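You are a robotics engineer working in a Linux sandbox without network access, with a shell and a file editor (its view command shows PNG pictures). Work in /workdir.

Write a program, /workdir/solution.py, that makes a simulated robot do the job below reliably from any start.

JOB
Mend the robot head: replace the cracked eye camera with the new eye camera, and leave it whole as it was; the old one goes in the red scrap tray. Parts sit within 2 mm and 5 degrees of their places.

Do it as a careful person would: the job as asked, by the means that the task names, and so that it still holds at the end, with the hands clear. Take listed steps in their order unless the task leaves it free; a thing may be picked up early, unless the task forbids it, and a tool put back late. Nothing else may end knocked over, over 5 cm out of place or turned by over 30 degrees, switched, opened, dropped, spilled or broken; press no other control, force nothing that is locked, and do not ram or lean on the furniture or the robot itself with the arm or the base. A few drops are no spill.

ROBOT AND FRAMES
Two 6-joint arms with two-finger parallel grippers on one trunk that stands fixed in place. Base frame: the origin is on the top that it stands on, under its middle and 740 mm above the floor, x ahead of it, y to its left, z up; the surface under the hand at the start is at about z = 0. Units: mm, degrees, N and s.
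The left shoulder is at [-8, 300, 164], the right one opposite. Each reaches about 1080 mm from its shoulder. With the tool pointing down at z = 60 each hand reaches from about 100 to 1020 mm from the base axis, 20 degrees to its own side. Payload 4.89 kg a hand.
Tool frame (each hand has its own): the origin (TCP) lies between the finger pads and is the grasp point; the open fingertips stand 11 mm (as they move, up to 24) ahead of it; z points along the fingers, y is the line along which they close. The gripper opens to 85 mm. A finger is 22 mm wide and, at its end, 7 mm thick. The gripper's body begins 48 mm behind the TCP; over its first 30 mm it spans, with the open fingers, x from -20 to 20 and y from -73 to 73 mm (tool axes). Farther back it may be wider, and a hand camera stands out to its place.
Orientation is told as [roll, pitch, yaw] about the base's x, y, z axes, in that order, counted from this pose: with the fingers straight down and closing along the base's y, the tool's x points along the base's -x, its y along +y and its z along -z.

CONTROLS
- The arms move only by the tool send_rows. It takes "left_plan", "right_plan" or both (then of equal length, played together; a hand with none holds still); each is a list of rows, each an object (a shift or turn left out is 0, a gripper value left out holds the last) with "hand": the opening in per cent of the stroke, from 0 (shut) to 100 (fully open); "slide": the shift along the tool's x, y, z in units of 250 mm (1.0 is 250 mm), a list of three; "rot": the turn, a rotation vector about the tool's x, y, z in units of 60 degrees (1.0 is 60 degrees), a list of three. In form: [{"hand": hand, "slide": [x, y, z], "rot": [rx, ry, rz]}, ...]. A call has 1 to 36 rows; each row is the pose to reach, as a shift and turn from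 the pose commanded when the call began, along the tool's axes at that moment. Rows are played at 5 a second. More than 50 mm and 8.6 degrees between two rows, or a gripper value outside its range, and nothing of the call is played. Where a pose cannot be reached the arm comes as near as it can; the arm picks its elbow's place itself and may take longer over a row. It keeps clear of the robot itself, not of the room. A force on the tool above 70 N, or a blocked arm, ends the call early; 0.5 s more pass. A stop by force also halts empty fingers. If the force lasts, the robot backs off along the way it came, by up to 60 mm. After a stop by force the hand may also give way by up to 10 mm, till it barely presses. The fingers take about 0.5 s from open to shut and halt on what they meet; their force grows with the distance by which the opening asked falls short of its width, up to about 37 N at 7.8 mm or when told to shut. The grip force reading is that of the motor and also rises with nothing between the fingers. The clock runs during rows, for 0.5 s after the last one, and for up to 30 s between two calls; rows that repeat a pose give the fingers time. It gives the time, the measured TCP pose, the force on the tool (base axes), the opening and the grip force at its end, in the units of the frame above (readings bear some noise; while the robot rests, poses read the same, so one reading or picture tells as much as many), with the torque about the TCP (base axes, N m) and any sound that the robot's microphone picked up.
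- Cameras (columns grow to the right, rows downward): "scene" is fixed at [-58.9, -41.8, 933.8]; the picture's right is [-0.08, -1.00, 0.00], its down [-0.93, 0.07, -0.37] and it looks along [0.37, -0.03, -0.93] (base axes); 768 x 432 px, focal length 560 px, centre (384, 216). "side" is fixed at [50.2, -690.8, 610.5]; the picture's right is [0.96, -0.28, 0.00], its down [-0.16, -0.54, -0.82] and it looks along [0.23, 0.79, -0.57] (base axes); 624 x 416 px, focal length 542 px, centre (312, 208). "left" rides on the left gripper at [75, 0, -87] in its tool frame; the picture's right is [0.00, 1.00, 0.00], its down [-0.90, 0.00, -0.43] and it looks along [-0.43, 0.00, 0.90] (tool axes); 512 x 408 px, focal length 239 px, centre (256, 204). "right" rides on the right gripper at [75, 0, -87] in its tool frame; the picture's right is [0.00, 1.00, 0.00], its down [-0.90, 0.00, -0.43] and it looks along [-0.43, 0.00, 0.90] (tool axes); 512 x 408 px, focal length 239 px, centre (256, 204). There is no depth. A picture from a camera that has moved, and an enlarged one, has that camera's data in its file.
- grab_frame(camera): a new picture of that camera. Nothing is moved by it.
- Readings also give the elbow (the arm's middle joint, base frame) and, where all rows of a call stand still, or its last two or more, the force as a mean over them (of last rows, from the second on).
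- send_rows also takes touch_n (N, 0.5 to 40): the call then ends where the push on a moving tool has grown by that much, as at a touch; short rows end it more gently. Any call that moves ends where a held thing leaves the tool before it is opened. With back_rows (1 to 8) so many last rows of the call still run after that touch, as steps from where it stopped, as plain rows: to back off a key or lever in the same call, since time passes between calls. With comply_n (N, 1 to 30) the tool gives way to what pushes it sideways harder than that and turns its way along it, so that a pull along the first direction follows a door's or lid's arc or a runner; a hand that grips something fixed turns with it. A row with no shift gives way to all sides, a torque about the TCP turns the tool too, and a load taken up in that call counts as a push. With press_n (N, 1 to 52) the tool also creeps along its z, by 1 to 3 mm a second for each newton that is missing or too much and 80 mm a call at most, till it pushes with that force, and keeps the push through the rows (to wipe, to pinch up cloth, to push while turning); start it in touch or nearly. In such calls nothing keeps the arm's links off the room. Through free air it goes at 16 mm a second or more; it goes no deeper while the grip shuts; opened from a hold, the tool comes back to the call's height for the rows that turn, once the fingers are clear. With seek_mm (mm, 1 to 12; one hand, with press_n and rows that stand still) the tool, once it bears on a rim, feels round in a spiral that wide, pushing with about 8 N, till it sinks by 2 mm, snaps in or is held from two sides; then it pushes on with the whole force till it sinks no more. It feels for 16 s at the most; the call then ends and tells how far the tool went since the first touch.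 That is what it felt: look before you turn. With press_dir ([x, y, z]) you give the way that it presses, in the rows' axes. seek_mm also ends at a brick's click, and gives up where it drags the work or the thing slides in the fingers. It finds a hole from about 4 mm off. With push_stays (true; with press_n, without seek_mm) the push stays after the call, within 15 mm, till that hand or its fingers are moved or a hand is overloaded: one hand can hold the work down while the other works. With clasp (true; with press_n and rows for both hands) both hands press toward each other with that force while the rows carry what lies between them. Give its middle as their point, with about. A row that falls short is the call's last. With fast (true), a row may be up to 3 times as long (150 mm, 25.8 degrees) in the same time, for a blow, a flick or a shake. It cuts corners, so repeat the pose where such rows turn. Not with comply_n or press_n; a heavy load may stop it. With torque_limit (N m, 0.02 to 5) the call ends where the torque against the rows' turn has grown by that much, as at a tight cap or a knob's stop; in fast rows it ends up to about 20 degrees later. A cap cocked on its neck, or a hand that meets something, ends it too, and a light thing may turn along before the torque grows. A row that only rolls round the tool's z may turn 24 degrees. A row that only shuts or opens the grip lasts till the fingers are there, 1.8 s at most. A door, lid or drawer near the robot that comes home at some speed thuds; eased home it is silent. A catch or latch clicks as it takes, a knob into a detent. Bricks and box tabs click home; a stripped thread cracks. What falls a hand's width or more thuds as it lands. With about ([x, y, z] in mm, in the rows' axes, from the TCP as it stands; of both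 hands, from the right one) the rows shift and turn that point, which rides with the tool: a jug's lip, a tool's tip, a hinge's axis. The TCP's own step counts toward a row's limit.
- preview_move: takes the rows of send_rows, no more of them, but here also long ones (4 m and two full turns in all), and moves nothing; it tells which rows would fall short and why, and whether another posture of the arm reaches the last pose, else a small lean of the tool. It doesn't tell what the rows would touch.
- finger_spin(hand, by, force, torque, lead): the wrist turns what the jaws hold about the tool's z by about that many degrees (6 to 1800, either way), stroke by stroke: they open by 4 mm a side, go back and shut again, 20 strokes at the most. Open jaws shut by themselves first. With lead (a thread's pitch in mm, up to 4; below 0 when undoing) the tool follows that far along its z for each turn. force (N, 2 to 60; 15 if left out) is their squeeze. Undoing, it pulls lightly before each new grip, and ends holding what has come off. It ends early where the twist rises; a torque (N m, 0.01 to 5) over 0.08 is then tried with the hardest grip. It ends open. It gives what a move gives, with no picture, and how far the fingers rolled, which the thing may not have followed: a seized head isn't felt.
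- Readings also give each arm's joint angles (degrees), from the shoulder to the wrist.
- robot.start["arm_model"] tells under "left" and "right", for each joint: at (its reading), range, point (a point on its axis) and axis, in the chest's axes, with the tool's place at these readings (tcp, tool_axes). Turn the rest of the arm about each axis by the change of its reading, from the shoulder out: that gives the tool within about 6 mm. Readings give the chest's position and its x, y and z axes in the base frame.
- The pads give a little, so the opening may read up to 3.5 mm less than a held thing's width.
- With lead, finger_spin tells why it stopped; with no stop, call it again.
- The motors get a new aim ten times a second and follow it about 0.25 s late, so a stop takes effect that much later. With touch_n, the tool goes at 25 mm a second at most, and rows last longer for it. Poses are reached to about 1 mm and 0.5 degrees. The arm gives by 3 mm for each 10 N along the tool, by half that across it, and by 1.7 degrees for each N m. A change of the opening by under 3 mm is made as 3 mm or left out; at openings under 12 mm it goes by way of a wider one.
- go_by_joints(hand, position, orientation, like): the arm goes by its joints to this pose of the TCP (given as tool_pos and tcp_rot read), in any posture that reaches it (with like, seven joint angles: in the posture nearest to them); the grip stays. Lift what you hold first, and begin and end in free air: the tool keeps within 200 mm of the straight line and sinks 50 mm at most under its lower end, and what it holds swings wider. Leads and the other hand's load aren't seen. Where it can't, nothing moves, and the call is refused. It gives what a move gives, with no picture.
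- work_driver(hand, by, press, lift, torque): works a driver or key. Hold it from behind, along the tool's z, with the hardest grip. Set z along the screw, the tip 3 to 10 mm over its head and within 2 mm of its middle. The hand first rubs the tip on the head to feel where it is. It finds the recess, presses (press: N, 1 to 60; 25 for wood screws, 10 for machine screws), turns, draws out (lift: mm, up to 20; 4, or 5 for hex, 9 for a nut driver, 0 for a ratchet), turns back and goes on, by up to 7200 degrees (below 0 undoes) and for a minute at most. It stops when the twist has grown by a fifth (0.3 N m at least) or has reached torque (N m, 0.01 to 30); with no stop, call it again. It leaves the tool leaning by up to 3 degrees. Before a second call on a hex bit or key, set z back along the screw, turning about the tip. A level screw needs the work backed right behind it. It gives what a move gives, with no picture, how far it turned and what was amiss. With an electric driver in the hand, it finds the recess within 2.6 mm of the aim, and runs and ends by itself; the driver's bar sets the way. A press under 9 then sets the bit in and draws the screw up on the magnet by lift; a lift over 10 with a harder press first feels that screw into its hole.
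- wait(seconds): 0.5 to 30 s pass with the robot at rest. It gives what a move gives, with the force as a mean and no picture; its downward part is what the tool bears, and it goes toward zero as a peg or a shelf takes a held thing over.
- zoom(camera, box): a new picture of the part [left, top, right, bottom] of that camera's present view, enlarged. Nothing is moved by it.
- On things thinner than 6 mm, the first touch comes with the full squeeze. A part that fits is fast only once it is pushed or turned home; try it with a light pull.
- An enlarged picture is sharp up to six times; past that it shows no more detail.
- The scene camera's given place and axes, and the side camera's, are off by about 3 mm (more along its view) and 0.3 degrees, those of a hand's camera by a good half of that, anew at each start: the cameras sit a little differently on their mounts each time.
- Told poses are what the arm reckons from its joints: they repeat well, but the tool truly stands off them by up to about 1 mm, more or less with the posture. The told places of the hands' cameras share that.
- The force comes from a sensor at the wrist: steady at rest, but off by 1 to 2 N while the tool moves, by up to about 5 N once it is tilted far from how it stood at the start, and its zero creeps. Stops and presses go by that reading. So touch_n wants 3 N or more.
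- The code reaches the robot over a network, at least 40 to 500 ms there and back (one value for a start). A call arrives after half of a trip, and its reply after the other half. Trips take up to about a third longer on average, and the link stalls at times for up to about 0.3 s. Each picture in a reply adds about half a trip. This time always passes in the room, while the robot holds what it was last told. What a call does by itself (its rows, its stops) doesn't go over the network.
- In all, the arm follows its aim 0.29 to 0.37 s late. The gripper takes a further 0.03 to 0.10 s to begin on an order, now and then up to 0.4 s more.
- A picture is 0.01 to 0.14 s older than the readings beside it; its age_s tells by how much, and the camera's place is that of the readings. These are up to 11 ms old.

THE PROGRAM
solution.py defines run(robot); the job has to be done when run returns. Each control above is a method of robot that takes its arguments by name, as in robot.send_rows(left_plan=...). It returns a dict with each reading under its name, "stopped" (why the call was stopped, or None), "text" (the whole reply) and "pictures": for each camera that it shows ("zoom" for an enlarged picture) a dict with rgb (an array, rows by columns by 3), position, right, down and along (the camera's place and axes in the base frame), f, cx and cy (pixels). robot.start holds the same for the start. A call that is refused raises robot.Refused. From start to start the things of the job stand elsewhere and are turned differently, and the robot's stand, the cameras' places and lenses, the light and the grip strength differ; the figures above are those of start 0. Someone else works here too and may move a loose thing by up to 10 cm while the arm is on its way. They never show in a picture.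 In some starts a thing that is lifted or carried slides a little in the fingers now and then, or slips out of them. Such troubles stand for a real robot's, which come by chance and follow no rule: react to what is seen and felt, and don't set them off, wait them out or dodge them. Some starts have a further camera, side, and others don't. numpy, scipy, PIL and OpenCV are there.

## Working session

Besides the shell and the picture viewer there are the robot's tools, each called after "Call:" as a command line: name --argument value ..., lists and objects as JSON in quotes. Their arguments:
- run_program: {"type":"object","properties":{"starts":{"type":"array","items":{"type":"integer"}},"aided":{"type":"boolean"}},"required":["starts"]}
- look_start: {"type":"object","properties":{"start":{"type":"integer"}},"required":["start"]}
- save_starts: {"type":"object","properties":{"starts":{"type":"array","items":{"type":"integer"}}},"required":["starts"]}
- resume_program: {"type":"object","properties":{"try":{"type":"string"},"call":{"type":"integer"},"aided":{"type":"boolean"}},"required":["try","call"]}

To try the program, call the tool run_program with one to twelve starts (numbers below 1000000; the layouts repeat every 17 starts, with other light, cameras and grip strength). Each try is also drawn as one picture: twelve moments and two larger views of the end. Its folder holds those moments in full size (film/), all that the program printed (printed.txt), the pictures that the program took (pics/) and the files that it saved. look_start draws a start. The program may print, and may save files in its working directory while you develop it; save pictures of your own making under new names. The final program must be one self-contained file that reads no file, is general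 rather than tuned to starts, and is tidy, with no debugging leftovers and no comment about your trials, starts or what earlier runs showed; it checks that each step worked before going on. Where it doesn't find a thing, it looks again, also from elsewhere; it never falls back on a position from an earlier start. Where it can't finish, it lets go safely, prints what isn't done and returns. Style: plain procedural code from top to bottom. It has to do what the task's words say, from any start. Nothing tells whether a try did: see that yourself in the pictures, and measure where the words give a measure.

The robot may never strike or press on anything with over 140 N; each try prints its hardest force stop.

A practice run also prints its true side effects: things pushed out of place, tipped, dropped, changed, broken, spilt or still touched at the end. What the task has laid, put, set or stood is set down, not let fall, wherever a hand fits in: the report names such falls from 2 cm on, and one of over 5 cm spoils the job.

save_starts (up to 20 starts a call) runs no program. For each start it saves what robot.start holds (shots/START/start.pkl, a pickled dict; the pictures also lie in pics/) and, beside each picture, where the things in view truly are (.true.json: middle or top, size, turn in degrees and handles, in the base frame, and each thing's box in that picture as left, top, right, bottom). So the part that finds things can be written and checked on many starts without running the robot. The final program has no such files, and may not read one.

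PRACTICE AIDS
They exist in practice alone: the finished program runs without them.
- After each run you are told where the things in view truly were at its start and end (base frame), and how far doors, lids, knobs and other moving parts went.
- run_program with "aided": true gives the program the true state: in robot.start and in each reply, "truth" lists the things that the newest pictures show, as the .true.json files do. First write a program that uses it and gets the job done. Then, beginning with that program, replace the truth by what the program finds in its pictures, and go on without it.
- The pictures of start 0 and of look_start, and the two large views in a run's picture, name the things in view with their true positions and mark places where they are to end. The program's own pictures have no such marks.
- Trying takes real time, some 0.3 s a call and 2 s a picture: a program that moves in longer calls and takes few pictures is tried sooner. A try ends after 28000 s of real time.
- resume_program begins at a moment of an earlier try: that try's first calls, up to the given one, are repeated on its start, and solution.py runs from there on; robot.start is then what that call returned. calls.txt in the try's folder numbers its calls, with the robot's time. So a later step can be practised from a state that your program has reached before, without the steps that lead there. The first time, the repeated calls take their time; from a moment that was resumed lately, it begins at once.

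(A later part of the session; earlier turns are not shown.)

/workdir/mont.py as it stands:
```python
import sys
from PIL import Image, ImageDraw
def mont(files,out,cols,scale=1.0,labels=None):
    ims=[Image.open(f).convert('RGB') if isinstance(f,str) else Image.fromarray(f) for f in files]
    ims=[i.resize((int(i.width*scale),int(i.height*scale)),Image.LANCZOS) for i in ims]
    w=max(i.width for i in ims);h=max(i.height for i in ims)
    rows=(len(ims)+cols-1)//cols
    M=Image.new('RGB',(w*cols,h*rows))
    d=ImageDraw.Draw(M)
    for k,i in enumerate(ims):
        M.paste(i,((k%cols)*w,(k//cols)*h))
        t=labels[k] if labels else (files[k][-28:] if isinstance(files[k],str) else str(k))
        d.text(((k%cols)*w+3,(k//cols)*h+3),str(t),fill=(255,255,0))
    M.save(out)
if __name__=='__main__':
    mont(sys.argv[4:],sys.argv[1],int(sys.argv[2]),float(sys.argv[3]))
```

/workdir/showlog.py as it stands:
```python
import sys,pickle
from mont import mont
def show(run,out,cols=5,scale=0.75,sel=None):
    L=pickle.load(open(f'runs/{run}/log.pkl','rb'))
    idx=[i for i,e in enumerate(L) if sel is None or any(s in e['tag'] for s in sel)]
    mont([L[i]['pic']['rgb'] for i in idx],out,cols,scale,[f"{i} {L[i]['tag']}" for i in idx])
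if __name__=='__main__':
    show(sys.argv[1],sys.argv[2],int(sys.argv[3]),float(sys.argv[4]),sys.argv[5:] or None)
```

View /workdir/m1.png

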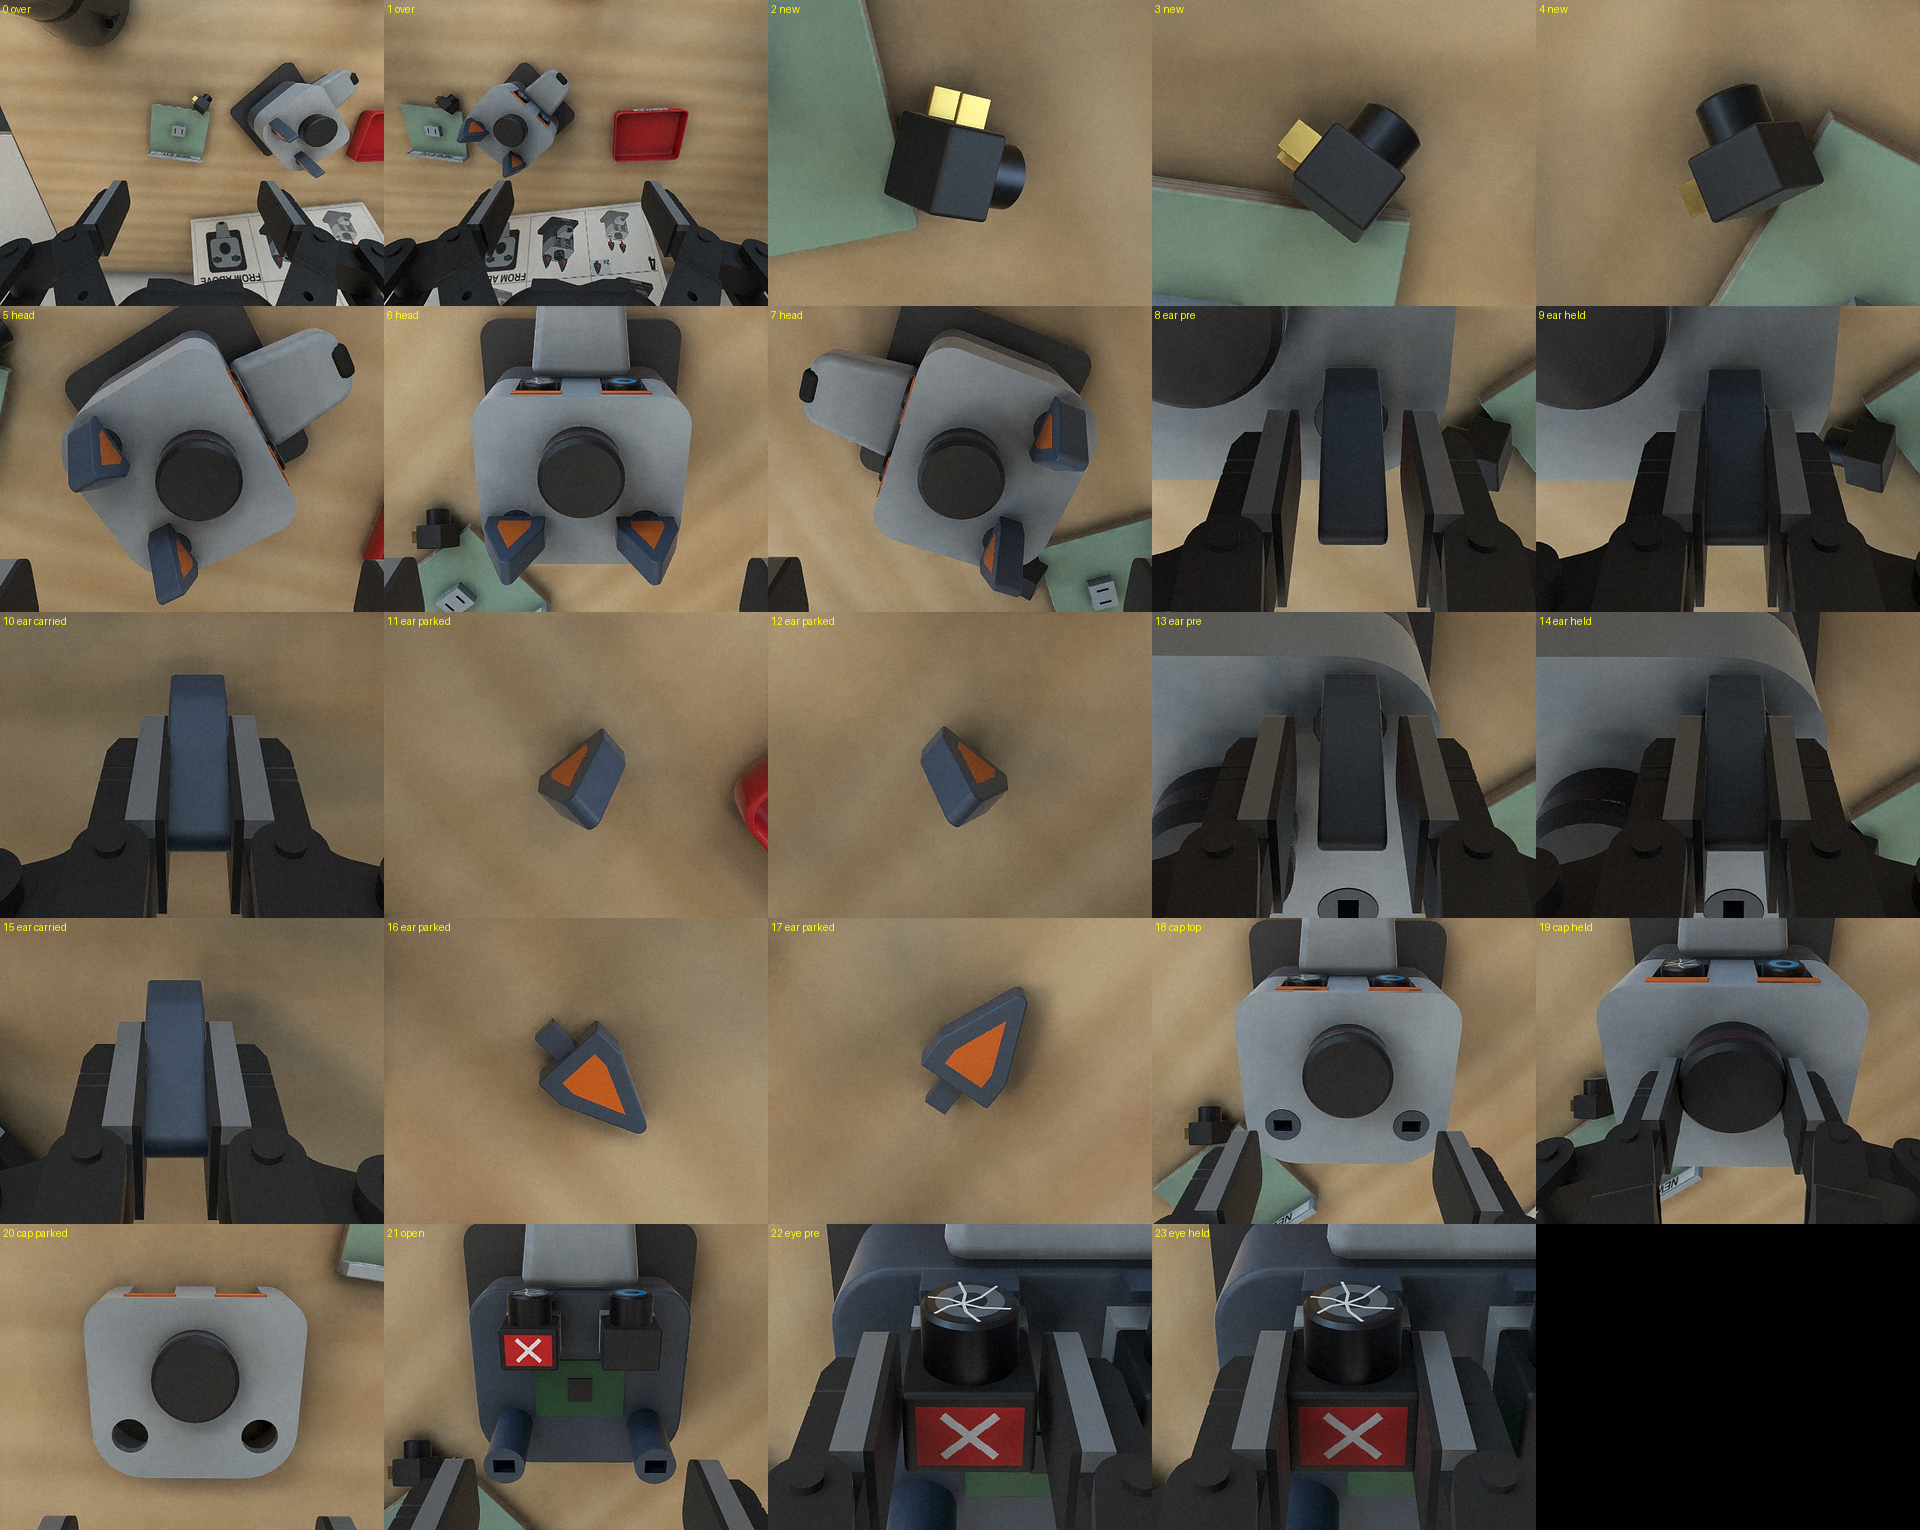

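```bash
cd /workdir
python3 - <<'E'
import pickle
from mont import mont
ims=[];lab=[]
for run in ('003_start8','004_start8','005_start8','006_start8'):
    L=pickle.load(open(f'runs/{run}/log.pkl','rb'))
    print(run,[(i,e['tag'],e['h'][0]) for i,e in enumerate(L)])
    for i,e in enumerate(L):
        if run.startswith('003') and not e['tag'].startswith('headz'): continue
        ims.append(e['pic']['rgb']);lab.append(f"{run[:3]} {i} {e['tag']}")
print(len(ims))
mont(ims,'m1.png',7,0.55,lab)
E
```

```text
003_start8 [(0, 'head 90 25.5', 'r'), (1, 'headz 90 25.5', 'r'), (2, 'head 90 0', 'r'), (3, 'headz 90 0', 'r'), (4, 'head 90 -25', 'r'), (5, 'headz 90 -25', 'r'), (6, 'head 130 0', 'r'), (7, 'headz 130 0', 'r'), (8, 'head 180 0', 'r'), (9, 'headz 180 0', 'r'), (10, 'head 180 -30', 'r'), (11, 'headz 180 -30', 'r'), (12, 'head 45 0', 'r'), (13, 'headz 45 0', 'r'), (14, 'head 0 0', 'r'), (15, 'headz 0 0', 'r'), (16, 'head 0 -30', 'r'), (17, 'headz 0 -30', 'r'), (18, 'head -45 0', 'r'), (19, 'headz -45 0', 'r')]
004_start8 [(0, 'ear pre', 'r'), (1, 'ear held', 'r'), (2, 'ear lifted', 'r'), (3, 'post', 'r'), (4, 'ear side -90', 'l'), (5, 'ear side -45', 'l'), (6, 'ear side 0', 'l'), (7, 'ear side 45', 'l'), (8, 'ear side 90', 'l'), (9, 'ear under', 'l'), (10, 'ear stood', 'r')]
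005_start8 [(0, 'cap pre', 'r'), (1, 'cap held', 'r'), (2, 'cap side 0', 'l'), (3, 'cap side 90', 'l'), (4, 'cap under', 'l'), (5, 'open 90 25.5', 'r'), (6, 'open 90 -25', 'r'), (7, 'open 180 -20', 'r'), (8, 'open 0 -20', 'r'), (9, 'open -45 0', 'r'), (10, 'eye pre', 'r')]
006_start8 [(0, 'eye held', 'r'), (1, 'socket', 'r'), (2, 'eye side -90', 'l'), (3, 'eye side -45', 'l'), (4, 'eye side 0', 'l'), (5, 'eye side 90', 'l'), (6, 'eye under', 'l'), (7, 'eye stood', 'r'), (8, 'new 0 25.5', 'r'), (9, 'board', 'r'), (10, 'new -90 -10', 'r'), (11, 'new 90 -10', 'r')]
44
```

View /workdir/m1.png

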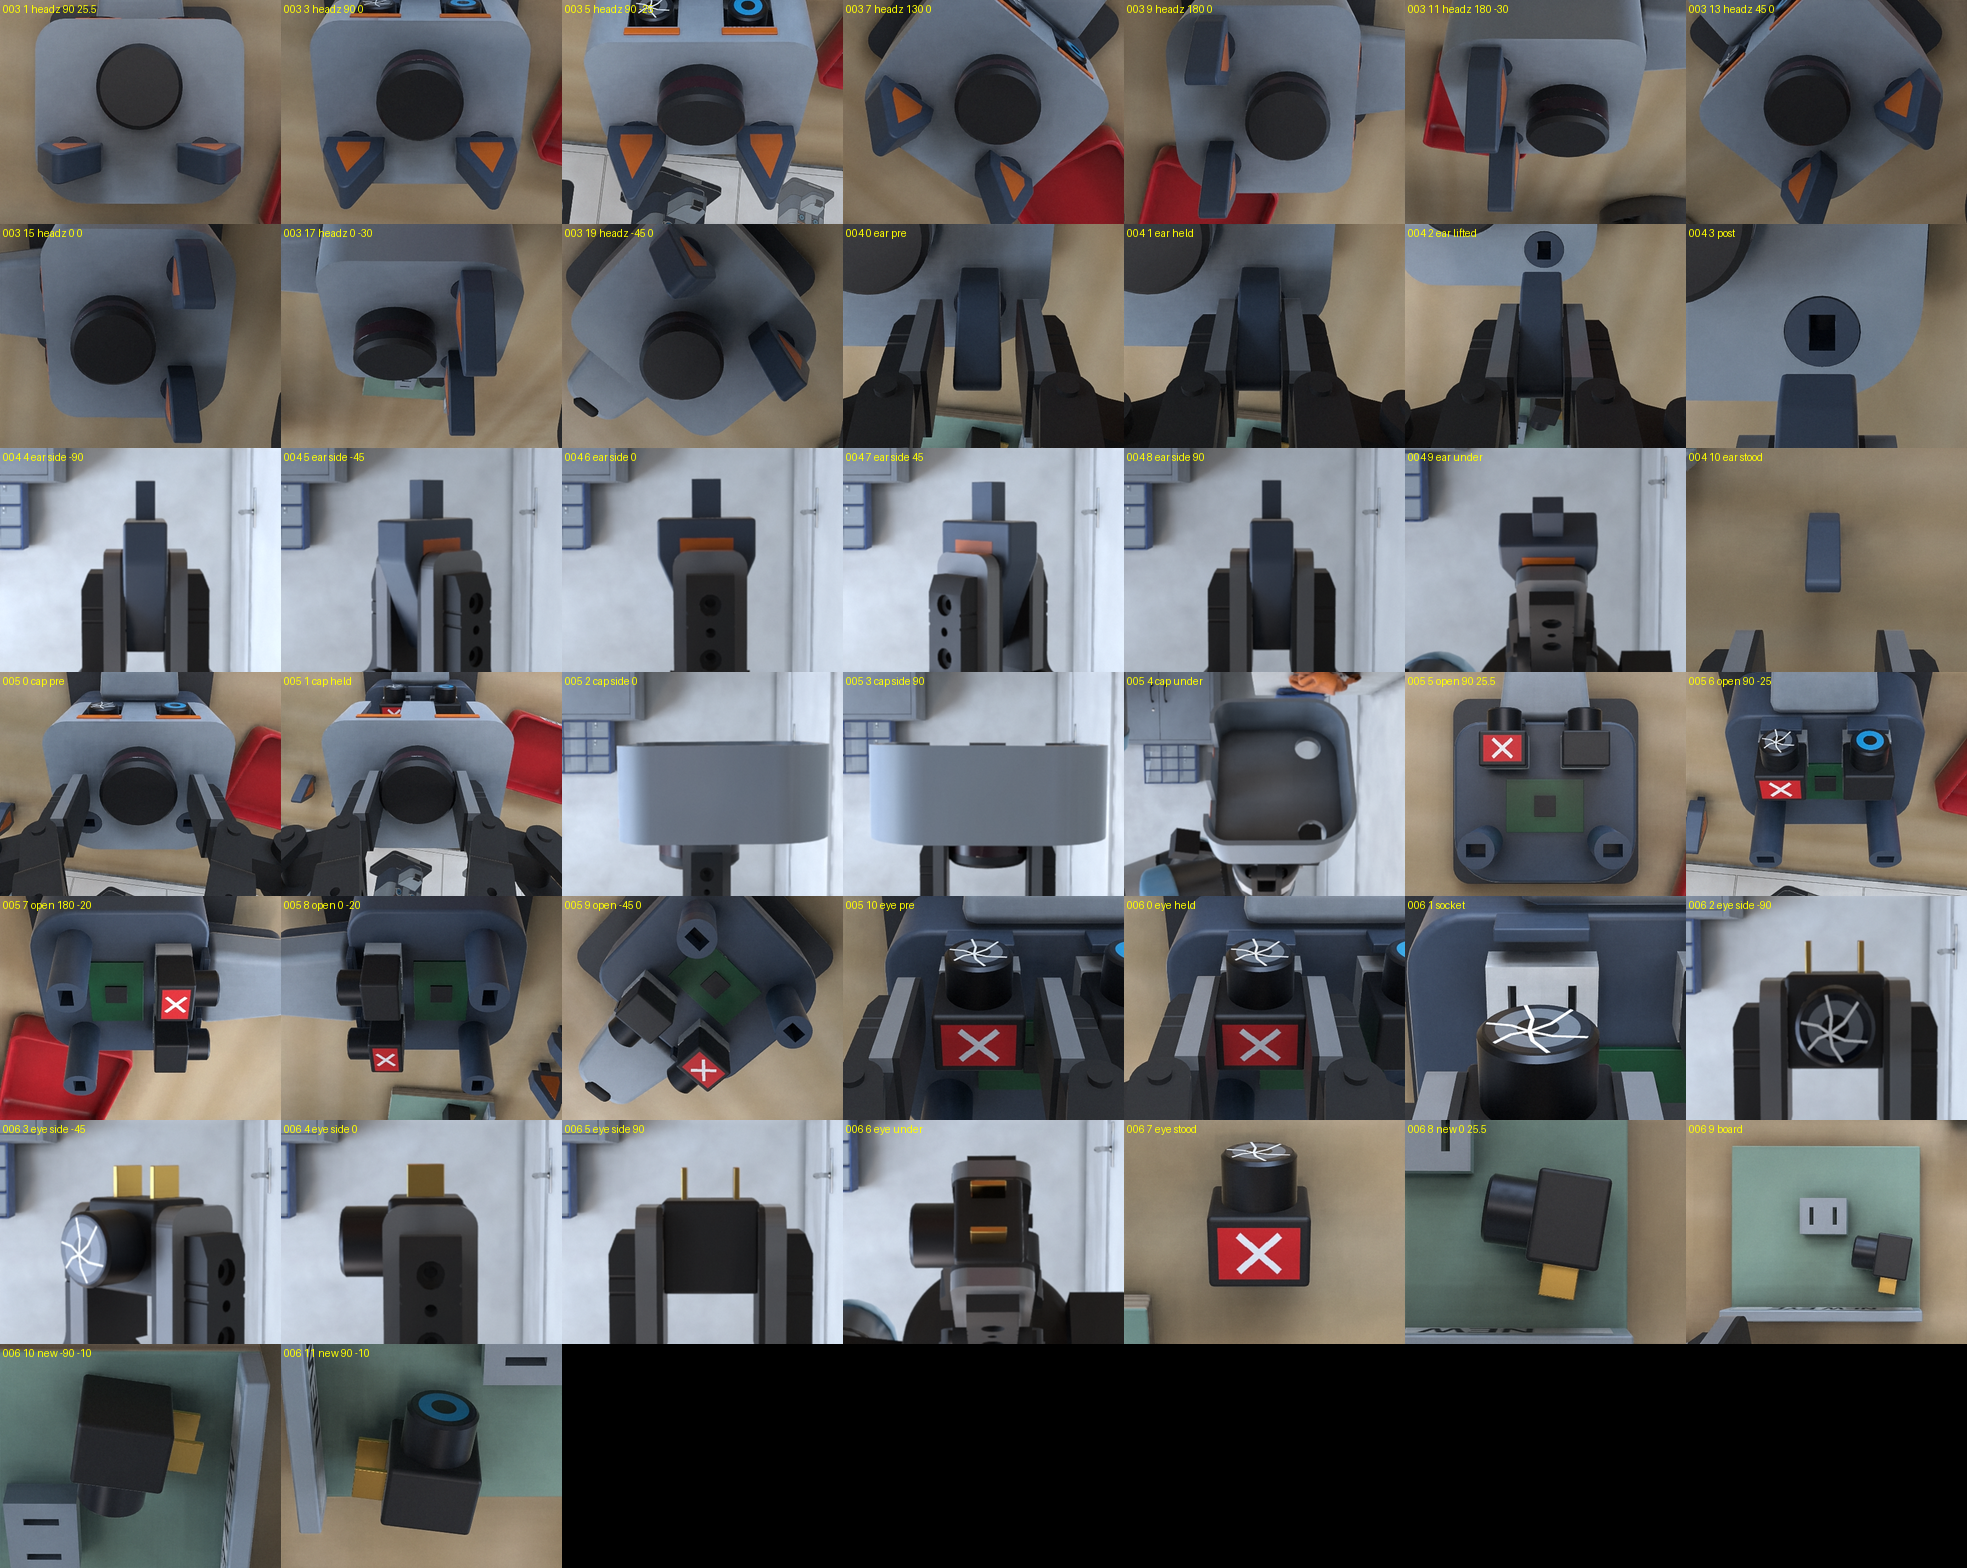

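```bash
mkdir -p /workdir/src && cd /workdir && cat > src/a_geometry.py <<'E'
"""Mend the robot head: take it apart, swap the cracked eye camera and put it together again.

The right arm does the work.  Every thing is a set of convex solids; it is found in the hand camera's
pictures by its colours and then measured by its edges.  Lengths are in mm, poses are 4 x 4 matrices.
"""
import itertools

import cv2
import numpy as np
from scipy.spatial import ConvexHull
from scipy.spatial.transform import Rotation

# ---------------------------------------------------------------- poses


def frame(place=(0, 0, 0), axes=np.eye(3)):
    pose = np.eye(4)
    pose[:3, :3], pose[:3, 3] = axes, place
    return pose


def shift(x, y, z):
    return frame((x, y, z))


def turn(axes, degrees):
    return frame(axes=Rotation.from_euler(axes, degrees, degrees=True).as_matrix())


def twist(step):
    """The pose of a shift (first three values) and a rotation vector in radians (last three)."""
    return frame(step[:3], Rotation.from_rotvec(step[3:]).as_matrix())


def untwist(pose):
    return np.r_[pose[:3, 3], Rotation.from_matrix(pose[:3, :3]).as_rotvec()]


def inverse(pose):
    return frame(-pose[:3, :3].T @ pose[:3, 3], pose[:3, :3].T)


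def apply(pose, points):
    return np.asarray(points, float) @ pose[:3, :3].T + pose[:3, 3]


def norm(vectors):
    return np.linalg.norm(vectors, axis=-1)


def unit(vectors):
    return vectors / np.maximum(norm(vectors), 1e-9)[..., None]


def apart(a, b):
    """Distance and angle (degrees) between two poses."""
    step = untwist(inverse(a) @ b)
    return norm(step[:3]), np.degrees(norm(step[3:]))


def tilt(pose):
    return np.degrees(np.arccos(np.clip(pose[2, 2], -1, 1)))


def heading(pose):
    return np.degrees(np.arctan2(pose[1, 0] - pose[0, 1], pose[0, 0] + pose[1, 1]))


# ---------------------------------------------------------------- shapes

WOOD, GREEN, RED, ORANGE, GOLD, BLUE, DARK, LIGHT = range(8)


def rectangle(width, depth, front=0.0, back=0.0):
    """Outline of a rectangle whose front (-y) and back corners are rounded."""
    points = []
    for quarter, radius in enumerate((back, back, front, front)):
        middle = (np.array([width, depth]) / 2 - radius) * [(1, 1), (-1, 1), (-1, -1), (1, -1)][quarter]
        angles = np.radians(90 * quarter + np.linspace(0, 90, 7 if radius else 1))
        points += list(middle + radius * np.c_[np.cos(angles), np.sin(angles)])
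    return np.array(points)


def circle(diameter):
    angles = np.radians(np.arange(0, 360, 15))
    return diameter / 2 * np.c_[np.cos(angles), np.sin(angles)]


def solid(points, colour, trust=1.0):
    """A convex solid.  Its edges count in a fit with the weight trust."""
    hull = ConvexHull(points)
    edges = [(*sorted(set(hull.simplices[i]) & set(hull.simplices[j])), i, j)
             for i, others in enumerate(hull.neighbors) for j in others
             if i < j and hull.equations[i, :3] @ hull.equations[j, :3] < 0.9999]
    return dict(corners=np.array(points, float), colour=colour, trust=trust,
                planes=np.unique(hull.equations.round(5), axis=0),
                edges=[(a, b, hull.equations[i, :3], hull.equations[j, :3]) for a, b, i, j in edges])


def prism(outline, low, high, colour, at=np.eye(4), trust=1.0):
    points = [(x, y, z) for z in (low, high) for x, y in outline]
    return solid(apply(at, points), colour, trust)


def model(solids, spacing):
    """Solids with points along their edges, each with its edge's direction and the two faces' normals."""
    rows = []
    for number, body in enumerate(solids):
        for a, b, first, second in body['edges'] if body['trust'] else ():
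            start, along = body['corners'][a], body['corners'][b] - body['corners'][a]
            count = int(np.ceil(norm(along) / spacing)) if norm(along) > 0.6 else 0
            weight = body['trust'] * norm(along) / spacing / max(count, 1)
            rows += [(*(start + along * (k + 0.5) / count), *unit(along), *first, *second, weight, number)
                     for k in range(count)]
    rows = np.array(rows).reshape(-1, 14)
    corners = np.vstack([body['corners'] for body in solids])
    middle = (corners.min(0) + corners.max(0)) / 2
    return dict(solids=solids, corners=corners, middle=middle, radius=norm(corners - middle).max(),
                points=rows[:, :3], along=rows[:, 3:6], first=rows[:, 6:9], second=rows[:, 9:12],
                weight=rows[:, 12], owner=rows[:, 13].astype(int))


def hidden(points, eye, shape, pose):
    """Which points the shape at that pose hides from the eye."""
    points, eye = apply(inverse(pose), points), apply(inverse(pose), eye)
    rays = unit(eye - points)
    covered = np.zeros(len(points), bool)
    for body in shape['solids']:
        normals, offsets = body['planes'][:, :3], body['planes'][:, 3]
        height, slope = points @ normals.T + offsets + 0.04, rays @ normals.T
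        reach = -height / np.where(np.abs(slope) < 1e-9, 1e-9, slope)
        enter = np.where(slope <= -1e-9, reach, 0).max(1).clip(0)
        covered |= np.where(slope > -1e-9, reach, np.inf).min(1) > enter
    return covered


def distance_to(points, shape, pose):
    """A lower bound of each point's distance to the shape at that pose; below zero inside it."""
    points = apply(inverse(pose), points)
    return np.min([(points @ body['planes'][:, :3].T + body['planes'][:, 3]).max(1)
                   for body in shape['solids']], axis=0)


E
cat > dims.py <<'E'
# development: model builders with adjustable dimensions
exec(open('/workdir/src/a_geometry.py').read())
FRONT=turn('x',90)   # outline (x,z), extruded toward -y
D=dict(
 eye_w=24,eye_d=18,eye_h=23,bar_d=18,bar_l=12,bar_z=0,bar_y=0,ring_o=12.5,ring_i=6,blade_x=6.5,blade_t=1.5,blade_w=9,blade_l=8,tag_w=19,tag_d=14,
 ear_w=30,ear_t=13,ear_s=12,ear_h=42,ear_tip=4,tri_w=16,tri_0=6,tri_1=11,tri_2=31,tri_tip=1.5,peg_w=9,peg_t=6,peg_l=12,
 cap_w=104,cap_d=92,cap_f=14,cap_b=24,cap_h=40,knob_d=40,knob_y=-8,knob_h=19,knob_top=37,knob_c=1.5,hole_d=18,brow_w=24,brow_0=31,brow_1=35,brow_t=1.5,
 plate_w=130,plate_d=118,plate_r=10,plate_h=12,body_w=104,body_d=92,body_f=14,body_b=24,body_0=30,deck=72,
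 snout_w=50,snout_w2=40,snout_l=102,snout_z=70,snout_z2=66,snout_0=40,
 post_x=33,post_y=22,post_d=17.5,post_z=112,slot_w=10,slot_d=6.5,pcb_w=44,pcb_d=30,pcb_y=2,pcb_z=73.5,chip_w=12,chip_z=75.5,
 sock_x=21,sock_y=-28,sock_w=26,sock_d=20,sock_z=81,ss_x=6.5,ss_w=2.2,ss_d=9.6,eye_z=92.5,ear_z=112,
 board_w=104,board_d=94,board_h=11,bs_w=26,bs_d=20,bs_z=20,bs_y=0,sign_w=110,sign_0=47,sign_1=50,sign_z=27,board_y=-3,
)
def eye(d,at=np.eye(4),kind='new'):
    s=[prism(rectangle(d['eye_w'],d['eye_d']),-d['eye_h']/2,d['eye_h']/2,DARK,at),
       prism(circle(d['bar_d']),8,9+d['bar_l'],DARK,at@shift(0,0,d['bar_z'])@FRONT)]
    s+=[prism(rectangle(d['blade_t'],d['blade_w']),-11.5-d['blade_l'],-11,GOLD,at@shift(k*d['blade_x'],0,0)) for k in(-1,1)]
    if kind=='new':
        s+=[prism(circle(d['ring_o']),20,9.2+d['bar_l']+d['bar_y'],BLUE,at@shift(0,0,d['bar_z'])@FRONT),prism(circle(d['ring_i']),20,9.3+d['bar_l']+d['bar_y'],DARK,at@shift(0,0,d['bar_z'])@FRONT)]
    if kind=='old': s+=[prism(rectangle(d['tag_w'],d['tag_d']),11,d['eye_h']/2+.2,RED,at)]
    return s
def ear(d,at=np.eye(4)):
    o=[(k*x,z) for k in(-1,1) for x,z in((d['ear_w']/2,0),(d['ear_w']/2,d['ear_s']),(d['ear_tip']/2,d['ear_h']))]
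    t=[(k*x,z) for k in(-1,1) for x,z in((d['tri_w']/2,d['tri_0']),(d['tri_w']/2,d['tri_1']),(d['tri_tip']/2,d['tri_2']))]
    return [prism(o,-d['ear_t']/2,d['ear_t']/2,DARK,at@FRONT),prism(t,6,d['ear_t']/2+.2,ORANGE,at@FRONT),prism(rectangle(d['peg_w'],d['peg_t']),-d['peg_l'],.5,DARK,at)]
def cap(d,at=np.eye(4)):
    h=d['cap_h']; k=at@shift(0,d['knob_y'],h)
    kp=[(x,y,z) for dia,z in((d['knob_d'],-.5),(d['knob_d'],d['knob_h']-d['knob_c']),(d['knob_top'],d['knob_h'])) for x,y in circle(dia)]
    s=[prism(rectangle(d['cap_w'],d['cap_d'],d['cap_f'],d['cap_b']),0,h,LIGHT,at),solid(apply(k,kp),DARK)]
    for sx in(-1,1):
        s+=[prism(circle(d['hole_d']),h-.5,h+.1,DARK,at@shift(sx*d['post_x'],d['post_y'],0)),
            prism(rectangle(d['brow_w'],2*d['brow_t']),d['brow_0'],d['brow_1'],ORANGE,at@shift(sx*21,-46,0))]
    return s
def base(d):
    sn=[(k*w/2,-y,z) for k in(-1,1) for w,y,zt in((d['snout_w'],45,d['snout_z']),(d['snout_w2'],d['snout_l'],d['snout_z2'])) for z in(d['snout_0'],zt)]
    s=[prism(rectangle(d['plate_w'],d['plate_d'],d['plate_r'],d['plate_r']),0,d['plate_h'],DARK),
       prism(rectangle(d['body_w'],d['body_d'],d['body_f'],d['body_b']),d['body_0'],d['deck'],DARK),solid(sn,LIGHT),
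       prism(rectangle(d['pcb_w'],d['pcb_d']),71,d['pcb_z'],GREEN,shift(0,d['pcb_y'],0)),prism(rectangle(d['chip_w'],d['chip_w']),72,d['chip_z'],DARK,shift(0,d['pcb_y'],0))]
    for sx in(-1,1):
        p=shift(sx*d['post_x'],d['post_y'],0); q=shift(sx*d['sock_x'],d['sock_y'],0)
        s+=[prism(circle(d['post_d']),71,d['post_z'],DARK,p),prism(rectangle(d['slot_w'],d['slot_d']),111,d['post_z']+.2,DARK,p),prism(rectangle(d['sock_w'],d['sock_d']),71,d['sock_z'],LIGHT,q)]
        s+=[prism(rectangle(d['ss_w'],d['ss_d']),80,d['sock_z']+.1,DARK,q@shift(k*d['ss_x'],0,0)) for k in(-1,1)]
    return s
def board(d):
    return [prism(rectangle(d['board_w'],d['board_d']),0,d['board_h'],GREEN,shift(0,d['board_y'],0)),prism(rectangle(d['bs_w'],d['bs_d']),10,d['bs_z'],LIGHT,shift(0,d['bs_y'],0)),
       prism(rectangle(d['sign_w'],d['sign_1']-d['sign_0']),0,d['sign_z'],LIGHT,shift(0,(d['sign_0']+d['sign_1'])/2,0))]
def build(d,kind):
    if kind=='new': return eye(d)
    if kind=='old': return eye(d,kind='old')
    if kind=='ear': return ear(d)
    if kind=='cap': return cap(d)
    if kind=='board': return board(d)
    s=base(d)+eye(d,shift(-d['sock_x'],d['sock_y'],d['eye_z']))
    if 'O' in kind: s+=eye(d,shift(d['sock_x'],d['sock_y'],d['eye_z']),'old')
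    if 'C' in kind: s+=cap(d,shift(0,0,d['deck']))
    if 'P' in kind: s+=ear(d,shift(d['post_x'],d['post_y'],d['ear_z']))
    if 'M' in kind: s+=ear(d,shift(-d['post_x'],d['post_y'],d['ear_z']))
    return s
E
python3 - <<'E'
import pickle,numpy as np
from scipy.spatial.transform import Rotation as Rot
# relation of told camera pose and tool reading, arm model across starts
for run in ('011_start0','011_start3'):
    L=pickle.load(open(f'/workdir/runs/{run}/log.pkl','rb'))
    for e in L[:9]:
        r=e['read'];p=e['pic'];R=Rot.from_euler('xyz',r['right_tcp_rot'],degrees=True).as_matrix()@np.diag([-1,1,-1])
        C=np.c_[p['right'],p['down'],p['along']]
        print(np.round(R.T@(np.array(p['position'])-r['right_tool_pos']),2),np.round(Rot.from_matrix(R.T@C).as_euler('xyz',degrees=True),2),np.round(p['position'],3),round(p['f'],2),p['cx'],p['cy'],p.get('age_s'))
for s in range(17):
    st=pickle.load(open(f'/workdir/shots/{s}/start.pkl','rb'));m=st['arm_model']['right']
    if s==0: print(m)
    print(s,st['right_tool_pos'],st['right_tcp_rot'],st['left_tool_pos'],st['chest position'],st['pictures']['right']['f'],st['pictures']['right']['rgb'].shape)
E
```

```text
[ 74.95   0.2  -87.63] [-2.541e+01  3.000e-02  9.005e+01] [ 164.5 -249.3  349.1] 239.0 256.0 204.0 0.022
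[ 74.9   0.3 -87.5] [-2.550e+01  4.000e-02  9.005e+01] [1.643e+02 2.000e-01 3.496e+02] 239.0 256.0 204.0 0.042
[ 74.83  -0.21 -87.67] [-2.545e+01  5.000e-02  9.008e+01] [ 185.5 -331.   277.6] 1423.0 262.0 299.3 0.028
[ 75.1    0.1  -87.64] [-2.545e+01  8.000e-02  9.006e+01] [ 116.5 -232.8  278.4] 1434.1 253.0 300.0 0.025
[ 7.517e+01  4.000e-02 -8.743e+01] [-2.542e+01 -1.000e-02  9.002e+01] [ 185.5 -133.9  277.3] 1434.1 259.0 300.0 0.021
[ 75.25   0.4  -87.36] [-2.548e+01  3.000e-02  9.008e+01] [ 156.6 -107.3  317.1] 594.1 256.0 246.3 0.014
[ 75.14   0.2  -87.23] [-2.550e+01  1.000e-02  9.005e+01] [182.2 -24.3 316.8] 594.1 258.5 243.8 0.044
[ 7.512e+01 -1.000e-02 -8.743e+01] [-2.544e+01 -6.000e-02  9.005e+01] [281.3 -11.  317.1] 594.1 258.5 243.8 0.04
[ 7.528e+01 -5.000e-02 -8.757e+01] [-2.542e+01 -7.000e-02  9.004e+01] [293.7 -83.  233.7] 727.7 259.0 70.0 0.02
[ 75.2    0.12 -87.5 ] [-2.549e+01 -5.000e-02  8.992e+01] [ 164.4 -249.6  349.3] 239.0 256.0 204.0 0.035
[ 75.3   0.1 -87.4] [-2.551e+01  4.000e-02  9.002e+01] [1.646e+02 2.000e-01 3.497e+02] 239.0 256.0 204.0 0.017
[ 7.532e+01 -2.000e-02 -8.764e+01] [-2.556e+01  1.000e-02  8.991e+01] [ 166.6 -318.4  277.9] 1434.1 259.0 294.0 0.044
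[ 75.15   0.18 -87.53] [-2.546e+01 -3.000e-02  8.990e+01] [  98.4 -219.6  277.3] 1423.0 256.0 305.2 0.036
[ 75.07  -0.33 -87.5 ] [-2.551e+01  1.000e-02  8.992e+01] [ 167.2 -121.7  277.3] 1423.0 256.0 299.3 0.04
[ 75.04   0.33 -87.34] [-25.48  -0.1   89.96] [ 280.3 -141.2  317.5] 594.1 258.5 243.8 0.038
[ 75.26   0.26 -87.44] [-25.53   0.    89.91] [ 196.6 -118.7  317.6] 594.1 256.0 243.8 0.039
[ 7.529e+01  1.000e-02 -8.730e+01] [-2.555e+01  2.000e-02  8.998e+01] [178.7 -20.7 317.3] 594.1 256.0 242.5 0.043
[ 75.38   0.13 -87.4 ] [-2.550e+01  9.000e-02  9.001e+01] [250.5  -5.7 234. ] 727.7 254.5 73.1 0.023
{'at': [0.27, -23.69, 0.0, 111.27, 87.59, 90.02, 0.27], 'range': [[-170.0, 170.0], [-95.0, 112.0], [0.0, 0.0], [2.0, 164.0], [-66.0, 273.0], [-170.0, 170.0], [-175.0, 175.0]], 'point': [[60.0, -420.0, 0.0], [59.3, -282.0, 0.0], [59.3, -282.0, 0.0], [-110.8, -413.8, 389.2], [280.9, -411.9, 405.8], [280.3, -284.9, 405.8], [380.3, -284.5, 305.8]], 'axis': [[0.0, 0.0, 1.0], [-0.0048, 1.0, 0.0], [0.0, 0.0, 0.0], [-0.0048, 1.0, 0.0], [0.0048, -1.0, 0.0], [-1.0, -0.0048, -0.0002], [0.0002, -0.0003, -1.0]], 'slides': [False, False, False, False, False, False, False], 'tcp': [380.3, -284.5, 163.8], 'tool_axes': [[-1.0, 0.0, -0.0002], [0.0, 1.0, -0.0003], [0.0002, -0.0003, -1.0]]}
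0 [380.4, -284.6, 327.8] [0.0, 0.0, 0.0] [378.9, 85.0, 398.1] [0.1, -0.1, 164.0] 239.0 (408, 512, 3)
1 [384.3, -56.1, 268.2] [0.0, 0.0, 0.0] [340.6, 187.4, 342.6] [-0.0, -0.2, 163.9] 239.0 (408, 512, 3)
2 [438.3, -182.8, 268.3] [0.0, 0.0, -0.1] [356.3, 156.3, 290.9] [-0.2, -0.2, 164.1] 239.0 (408, 512, 3)
3 [338.1, -191.9, 393.0] [0.1, 0.0, 0.0] [372.4, 108.4, 371.9] [-0.1, 0.0, 164.0] 239.0 (408, 512, 3)
4 [344.1, -181.0, 334.4] [0.1, -0.1, -0.1] [525.9, 196.0, 267.9] [-0.1, 0.0, 164.1] 239.0 (408, 512, 3)
5 [322.4, -216.8, 351.1] [0.0, 0.0, -0.1] [388.8, 18.8, 268.5] [0.1, 0.0, 164.1] 239.0 (408, 512, 3)
6 [381.4, -73.8, 268.1] [0.0, 0.0, 0.0] [307.6, 237.2, 352.2] [0.0, -0.2, 164.2] 239.0 (408, 512, 3)
7 [371.8, -110.4, 268.4] [0.1, 0.0, 0.1] [425.8, 210.1, 268.0] [-0.2, 0.0, 164.0] 239.0 (408, 512, 3)
8 [366.5, -128.5, 306.7] [0.0, 0.0, -0.1] [368.0, 125.2, 307.3] [-0.1, 0.1, 164.0] 239.0 (408, 512, 3)
9 [411.2, -235.7, 268.0] [0.0, 0.0, 0.2] [357.8, 151.2, 268.4] [-0.0, -0.1, 164.0] 239.0 (408, 512, 3)
10 [321.8, -216.9, 315.7] [0.1, -0.1, 0.1] [387.1, 32.9, 268.0] [0.1, -0.1, 164.0] 239.0 (408, 512, 3)
11 [332.6, -202.1, 378.8] [0.0, -0.1, 0.0] [377.6, 89.4, 338.1] [0.2, 0.0, 164.1] 239.0 (408, 512, 3)
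12 [373.6, -105.2, 267.9] [0.0, 0.0, 0.0] [416.7, 227.6, 268.6] [-0.1, -0.0, 164.0] 239.0 (408, 512, 3)
13 [316.8, -224.9, 295.5] [0.0, 0.1, 0.0] [458.1, 123.9, 268.7] [0.0, 0.0, 163.9] 239.0 (408, 512, 3)
14 [322.2, -217.0, 356.1] [0.0, 0.0, 0.0] [642.7, 225.4, 268.4] [0.1, 0.0, 163.9] 239.0 (408, 512, 3)
15 [327.6, -343.3, 384.2] [0.0, -0.1, 0.0] [387.0, 38.4, 267.7] [-0.0, -0.2, 163.9] 239.0 (408, 512, 3)
16 [376.8, -288.2, 346.8] [0.0, 0.0, 0.0] [380.5, 76.3, 389.2] [-0.1, -0.0, 163.9] 239.0 (408, 512, 3)
```

```bash
cd /workdir && cat > src/c_edges.py <<'E'
# ---------------------------------------------------------------- measuring by edges

MOUNT = frame((75.1, 0, -87.5), Rotation.from_euler('xz', [-25.5, 90], degrees=True).as_matrix())
RESTING = np.r_[15, 15, 0.7, np.radians([0.2, 0.2, 15])]
LOOSE = np.r_[8, 8, 4, np.radians([8, 8, 15])]
IN_HAND = np.r_[4, 0.6, 4, np.radians([0.7, 6, 0.7])]
MOUNT_SPREAD = np.r_[1.5, 1.5, 2, np.radians([0.2, 0.2, 0.2])]


def project(view, points):
    """Pixels and depths of points of the base frame."""
    local = apply(inverse(view['camera']), points)
    depth = np.maximum(local[..., 2], 1.0)
    return view['centre'] + view['f'] * local[..., :2] / depth[..., None], depth


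def in_picture(view, pixels, margin=0):
    size = np.array(view['rgb'].shape[1::-1])
    return np.all((pixels >= margin) & (pixels < size - 1 - margin), axis=-1)


def visible_edges(shape, pose, view, others):
    """Numbers of the edge points that show in the view as an outline or as a sharp crease."""
    eye, points = view['camera'][:3, 3], apply(pose, shape['points'])
    rays = unit(apply(inverse(pose), eye) - shape['points'])
    first, second = (rays * shape['first']).sum(1), (rays * shape['second']).sum(1)
    sharp = (shape['first'] * shape['second']).sum(1) < 0.8
    shown = ((first > 0) != (second > 0)) | (sharp & (first > 0))
    shown &= (np.abs((rays * shape['along']).sum(1)) < 0.95) & in_picture(view, project(view, points)[0], 3)
    numbers = np.flatnonzero(shown)
    for cover, place in [(shape, pose), (view['fingers'], view['tool']), *others]:
        numbers = numbers[~hidden(points[numbers], eye, cover, place)]
    return numbers


def edge_matches(shape, pose, view, others, reach):
    """For each visible edge point: the picture's edges within reach across it, and how a move shifts it."""
    numbers = visible_edges(shape, pose, view, others)
    if not len(numbers):
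        return None
    points = apply(pose, shape['points'][numbers])
    pixels, depth = project(view, points)
    along = unit(project(view, points + 0.1 * shape['along'][numbers] @ pose[:3, :3].T)[0] - pixels)
    across = along[:, ::-1] * [1, -1]
    scale = view['f'] / depth
    step = max(reach * np.median(scale) / 12, 0.5)
    image = cv2.GaussianBlur(view['rgb'].astype(np.float32), (0, 0), max(0.8 * step, 0.9))
    offsets = np.arange(-14, 15) * step
    profile = 0
    for side in (-2, 0, 2):
        grid = (pixels + side * step * along - 0.5)[:, None] + offsets[:, None] * across[:, None]
        profile += cv2.remap(image, grid.astype(np.float32), None, cv2.INTER_LINEAR,
                             borderMode=cv2.BORDER_REPLICATE) / 3
    slope = norm(profile[:, 2:] - profile[:, :-2]) * max(1 / step, 1)
    before, middle, after = slope[:, :-2], slope[:, 1:-1], slope[:, 2:]
    contrast = middle / (profile[:, 2:-2].mean(2) + 25)
    strength = ((middle > before) & (middle >= after)) * np.clip((contrast - 0.03) / 0.12, 0, 1)
    vertex = np.clip((after - before) / (2 * np.maximum(2 * middle - before - after, 1e-6)), -0.5, 0.5)
    local = apply(inverse(view['camera']), points)
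    push = np.c_[across, -(across * local[:, :2]).sum(1) / depth]
    in_base = push @ view['camera'][:3, :3].T
    return dict(numbers=numbers, found=(offsets[2:-2] + vertex * step) / scale[:, None], strength=strength,
                weight=shape['weight'][numbers], blur=0.6 / scale,
                by_pose=np.c_[in_base, np.cross(points - pose[:3, 3], in_base)],
                by_camera=-np.c_[push, np.cross(local, push)])


def settle(matches, moves, known, reach):
    """The step, in units of the prior's spread, that brings the edge points onto the picture's edges."""
    found, strength, weight, blur = (np.concatenate([m[key] for m in matches])
                                     for key in ('found', 'strength', 'weight', 'blur'))
    step = np.zeros(len(known))
    for width in reach * np.geomspace(0.5, 0.17, 10):
        miss = found - (moves @ step)[:, None]
        belief = strength * np.exp(-0.5 * (miss / np.hypot(width, blur)[:, None]) ** 2)
        trust = weight * belief.sum(1) / (belief.sum(1) + 0.15) / (0.3 + width ** 2)
        aim = (belief * found).sum(1) / (belief.sum(1) + 1e-9)
        step = np.linalg.solve(moves.T * trust @ moves + np.eye(len(known)), moves.T @ (trust * aim) - known)
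    near = np.abs(found - (moves @ step)[:, None]) < 0.45 + blur[:, None]
    return step, weight @ np.minimum(2 * (strength * near).max(1), 1) / (weight.sum() + 3)


def fit(shape, pose, views, spread, reaches, others=(), axes=np.eye(3)):
    """The pose near the given one that matches the views best, and the share of edges that it explains.

    spread tells how far it may shift along and turn about the given axes.
    """
    basis, moved, support = np.kron(np.eye(2), axes) * spread, np.zeros(6), 0.0
    for reach in reaches:
        matches = [m for m in (edge_matches(shape, pose, view, others, reach) for view in views) if m]
        if not matches:
            return pose, 0.0
        step, support = settle(matches, np.vstack([m['by_pose'] for m in matches]) @ basis, moved, reach)
        moved += step
        pose = displaced(pose, basis @ step)
    return pose, support


def displaced(pose, step):
    """The pose shifted along the base's axes and turned about its own origin."""
    return frame(pose[:3, 3] + step[:3], twist(step)[:3, :3] @ pose[:3, :3])


def fit_with_mount(shape, pose, views):
    """The pose of a resting thing together with the camera's offset from its told place."""
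    offset, moved = np.eye(4), np.zeros(12)
    spread = np.r_[RESTING * [1, 1, 0.4, 1, 1, 1], MOUNT_SPREAD]
    for reach in (5, 3, 2, 1.3, 1, 1):
        matches = [m for m in (edge_matches(shape, pose, dict(view, camera=view['camera'] @ offset), (), reach)
                               for view in views) if m]
        moves = np.vstack([np.c_[m['by_pose'], m['by_camera']] for m in matches]) * spread
        step, support = settle(matches, moves, moved, reach)
        moved += step
        pose, offset = displaced(pose, (step * spread)[:6]), offset @ twist((step * spread)[6:])
    return pose, offset, support


E
cat > dv.py <<'E'
# development helpers for vision
import pickle
exec(open('/workdir/dims.py').read())
exec(open('/workdir/src/c_edges.py').read())
from mont import mont
def tip_z(g): return 11+np.sqrt(57**2-(g/2-5)**2)-43
def fingers_dev(g):
    t=tip_z(g); s=[]
    for k in(-1,1):
        s+=[prism(rectangle(24,8),t-39,t+1,LIGHT,shift(0,k*(g/2+3.6),0),0),prism(rectangle(18,10),t-60,t-4,DARK,shift(0,k*(g/2+10),0),0),
            solid([(x,k*y,z) for x in(-21,21) for y,z in((g/2+3,t-38),(g/2+22,t-32),(g/2+34,t-50),(66,-70),(5,-70))],DARK,0)]
    s+=[prism(circle(80),-142,-65,DARK,trust=0)]
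    return model(s,9)
def rd_tool(r,h='right'): return frame(r[h+'_tool_pos'],Rotation.from_euler('xyz',r[h+'_tcp_rot'],degrees=True).as_matrix()@np.diag([-1.,1,-1]))
def mkview(e):
    p=e['pic'];h=e['h'];A=np.c_[p['right'],p['down'],p['along']];u,_,vt=np.linalg.svd(A)
    cam=frame(p['position'],u@vt);g=e['read'][h+'_finger_gap']
    return dict(rgb=p['rgb'],camera=cam,f=p['f'],centre=np.array([p['cx'],p['cy']]),tool=cam@inverse(MOUNT),fingers=fingers_dev(g),gap=g,tag=e['tag'],truth=e['truth'],read=e['read'],h=h)
def load(run): return [mkview(e) for e in pickle.load(open(f'/workdir/runs/{run}/log.pkl','rb'))]
def overlay(view,items,scale=1,others=()):
    im=cv2.resize(view['rgb'],None,fx=scale,fy=scale,interpolation=cv2.INTER_CUBIC)
    im=np.clip((im/255.)**0.7*255,0,255).astype(np.uint8).copy()
    for shape,pose in items:
        n=visible_edges(shape,pose,view,others)
        if not len(n): continue
        uv=project(view,apply(pose,shape['points'][n]))[0]*scale-0.5
        for u,v in uv: cv2.circle(im,(int(u*16),int(v*16)),14,(0,255,0),-1,cv2.LINE_AA,4)
    return im
def head_truth(ts):
    c=[t for t in ts if t['name']=='skull cap'][-1]
    return shift(*c['centre'][:2],0)@turn('z',c['yaw'])
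def show(T): return np.round(np.r_[T[:3,3],Rotation.from_matrix(T[:3,:3]).as_euler('xyz',degrees=True)],2)
np.set_printoptions(suppress=True,linewidth=200,precision=2)
E
cat > t1.py <<'E'
from dv import *
import time
V=[v for v in load('003_start8')]
M=model(build(D,'OCPM'),3); print(len(M['points']))
P=shift(257.8,-29,0)@turn('z',-82)
t=time.time();P,C,s=fit_with_mount(M,P,V);print(show(P),show(C),s,time.time()-t)
V2=[v for v in load('005_start8') if v['tag'].startswith('open')]
M2=model(build(D,'O'),3)
ims=[]
for v in [V[4],V[10],V[16],V[3],V[11],V[5]]:
    v=dict(v,camera=v['camera']@C); 
    if v['f']<300:
        im=overlay(v,[(M,P)],2.5); c=(project(v,apply(P,[0,-10,70]))[0]*2.5).astype(int); im=im[max(c[1]-255,0):c[1]+255,max(c[0]-320,0):c[0]+320]
    else: im=overlay(v,[(M,P)],1.25)
    ims.append(im)
for v in V2[:3]: ims.append(overlay(dict(v,camera=v['camera']@C),[(M2,P)],1.25))
mont(ims,'m1.png',3)
E
python3 t1.py
```

```text
4944
[258.02 -28.47   0.01   0.06  -0.   -82.12] [ 1.94  0.88 -0.84  0.09 -0.04 -0.07] 0.7576176418685597 2.1105334758758545
```

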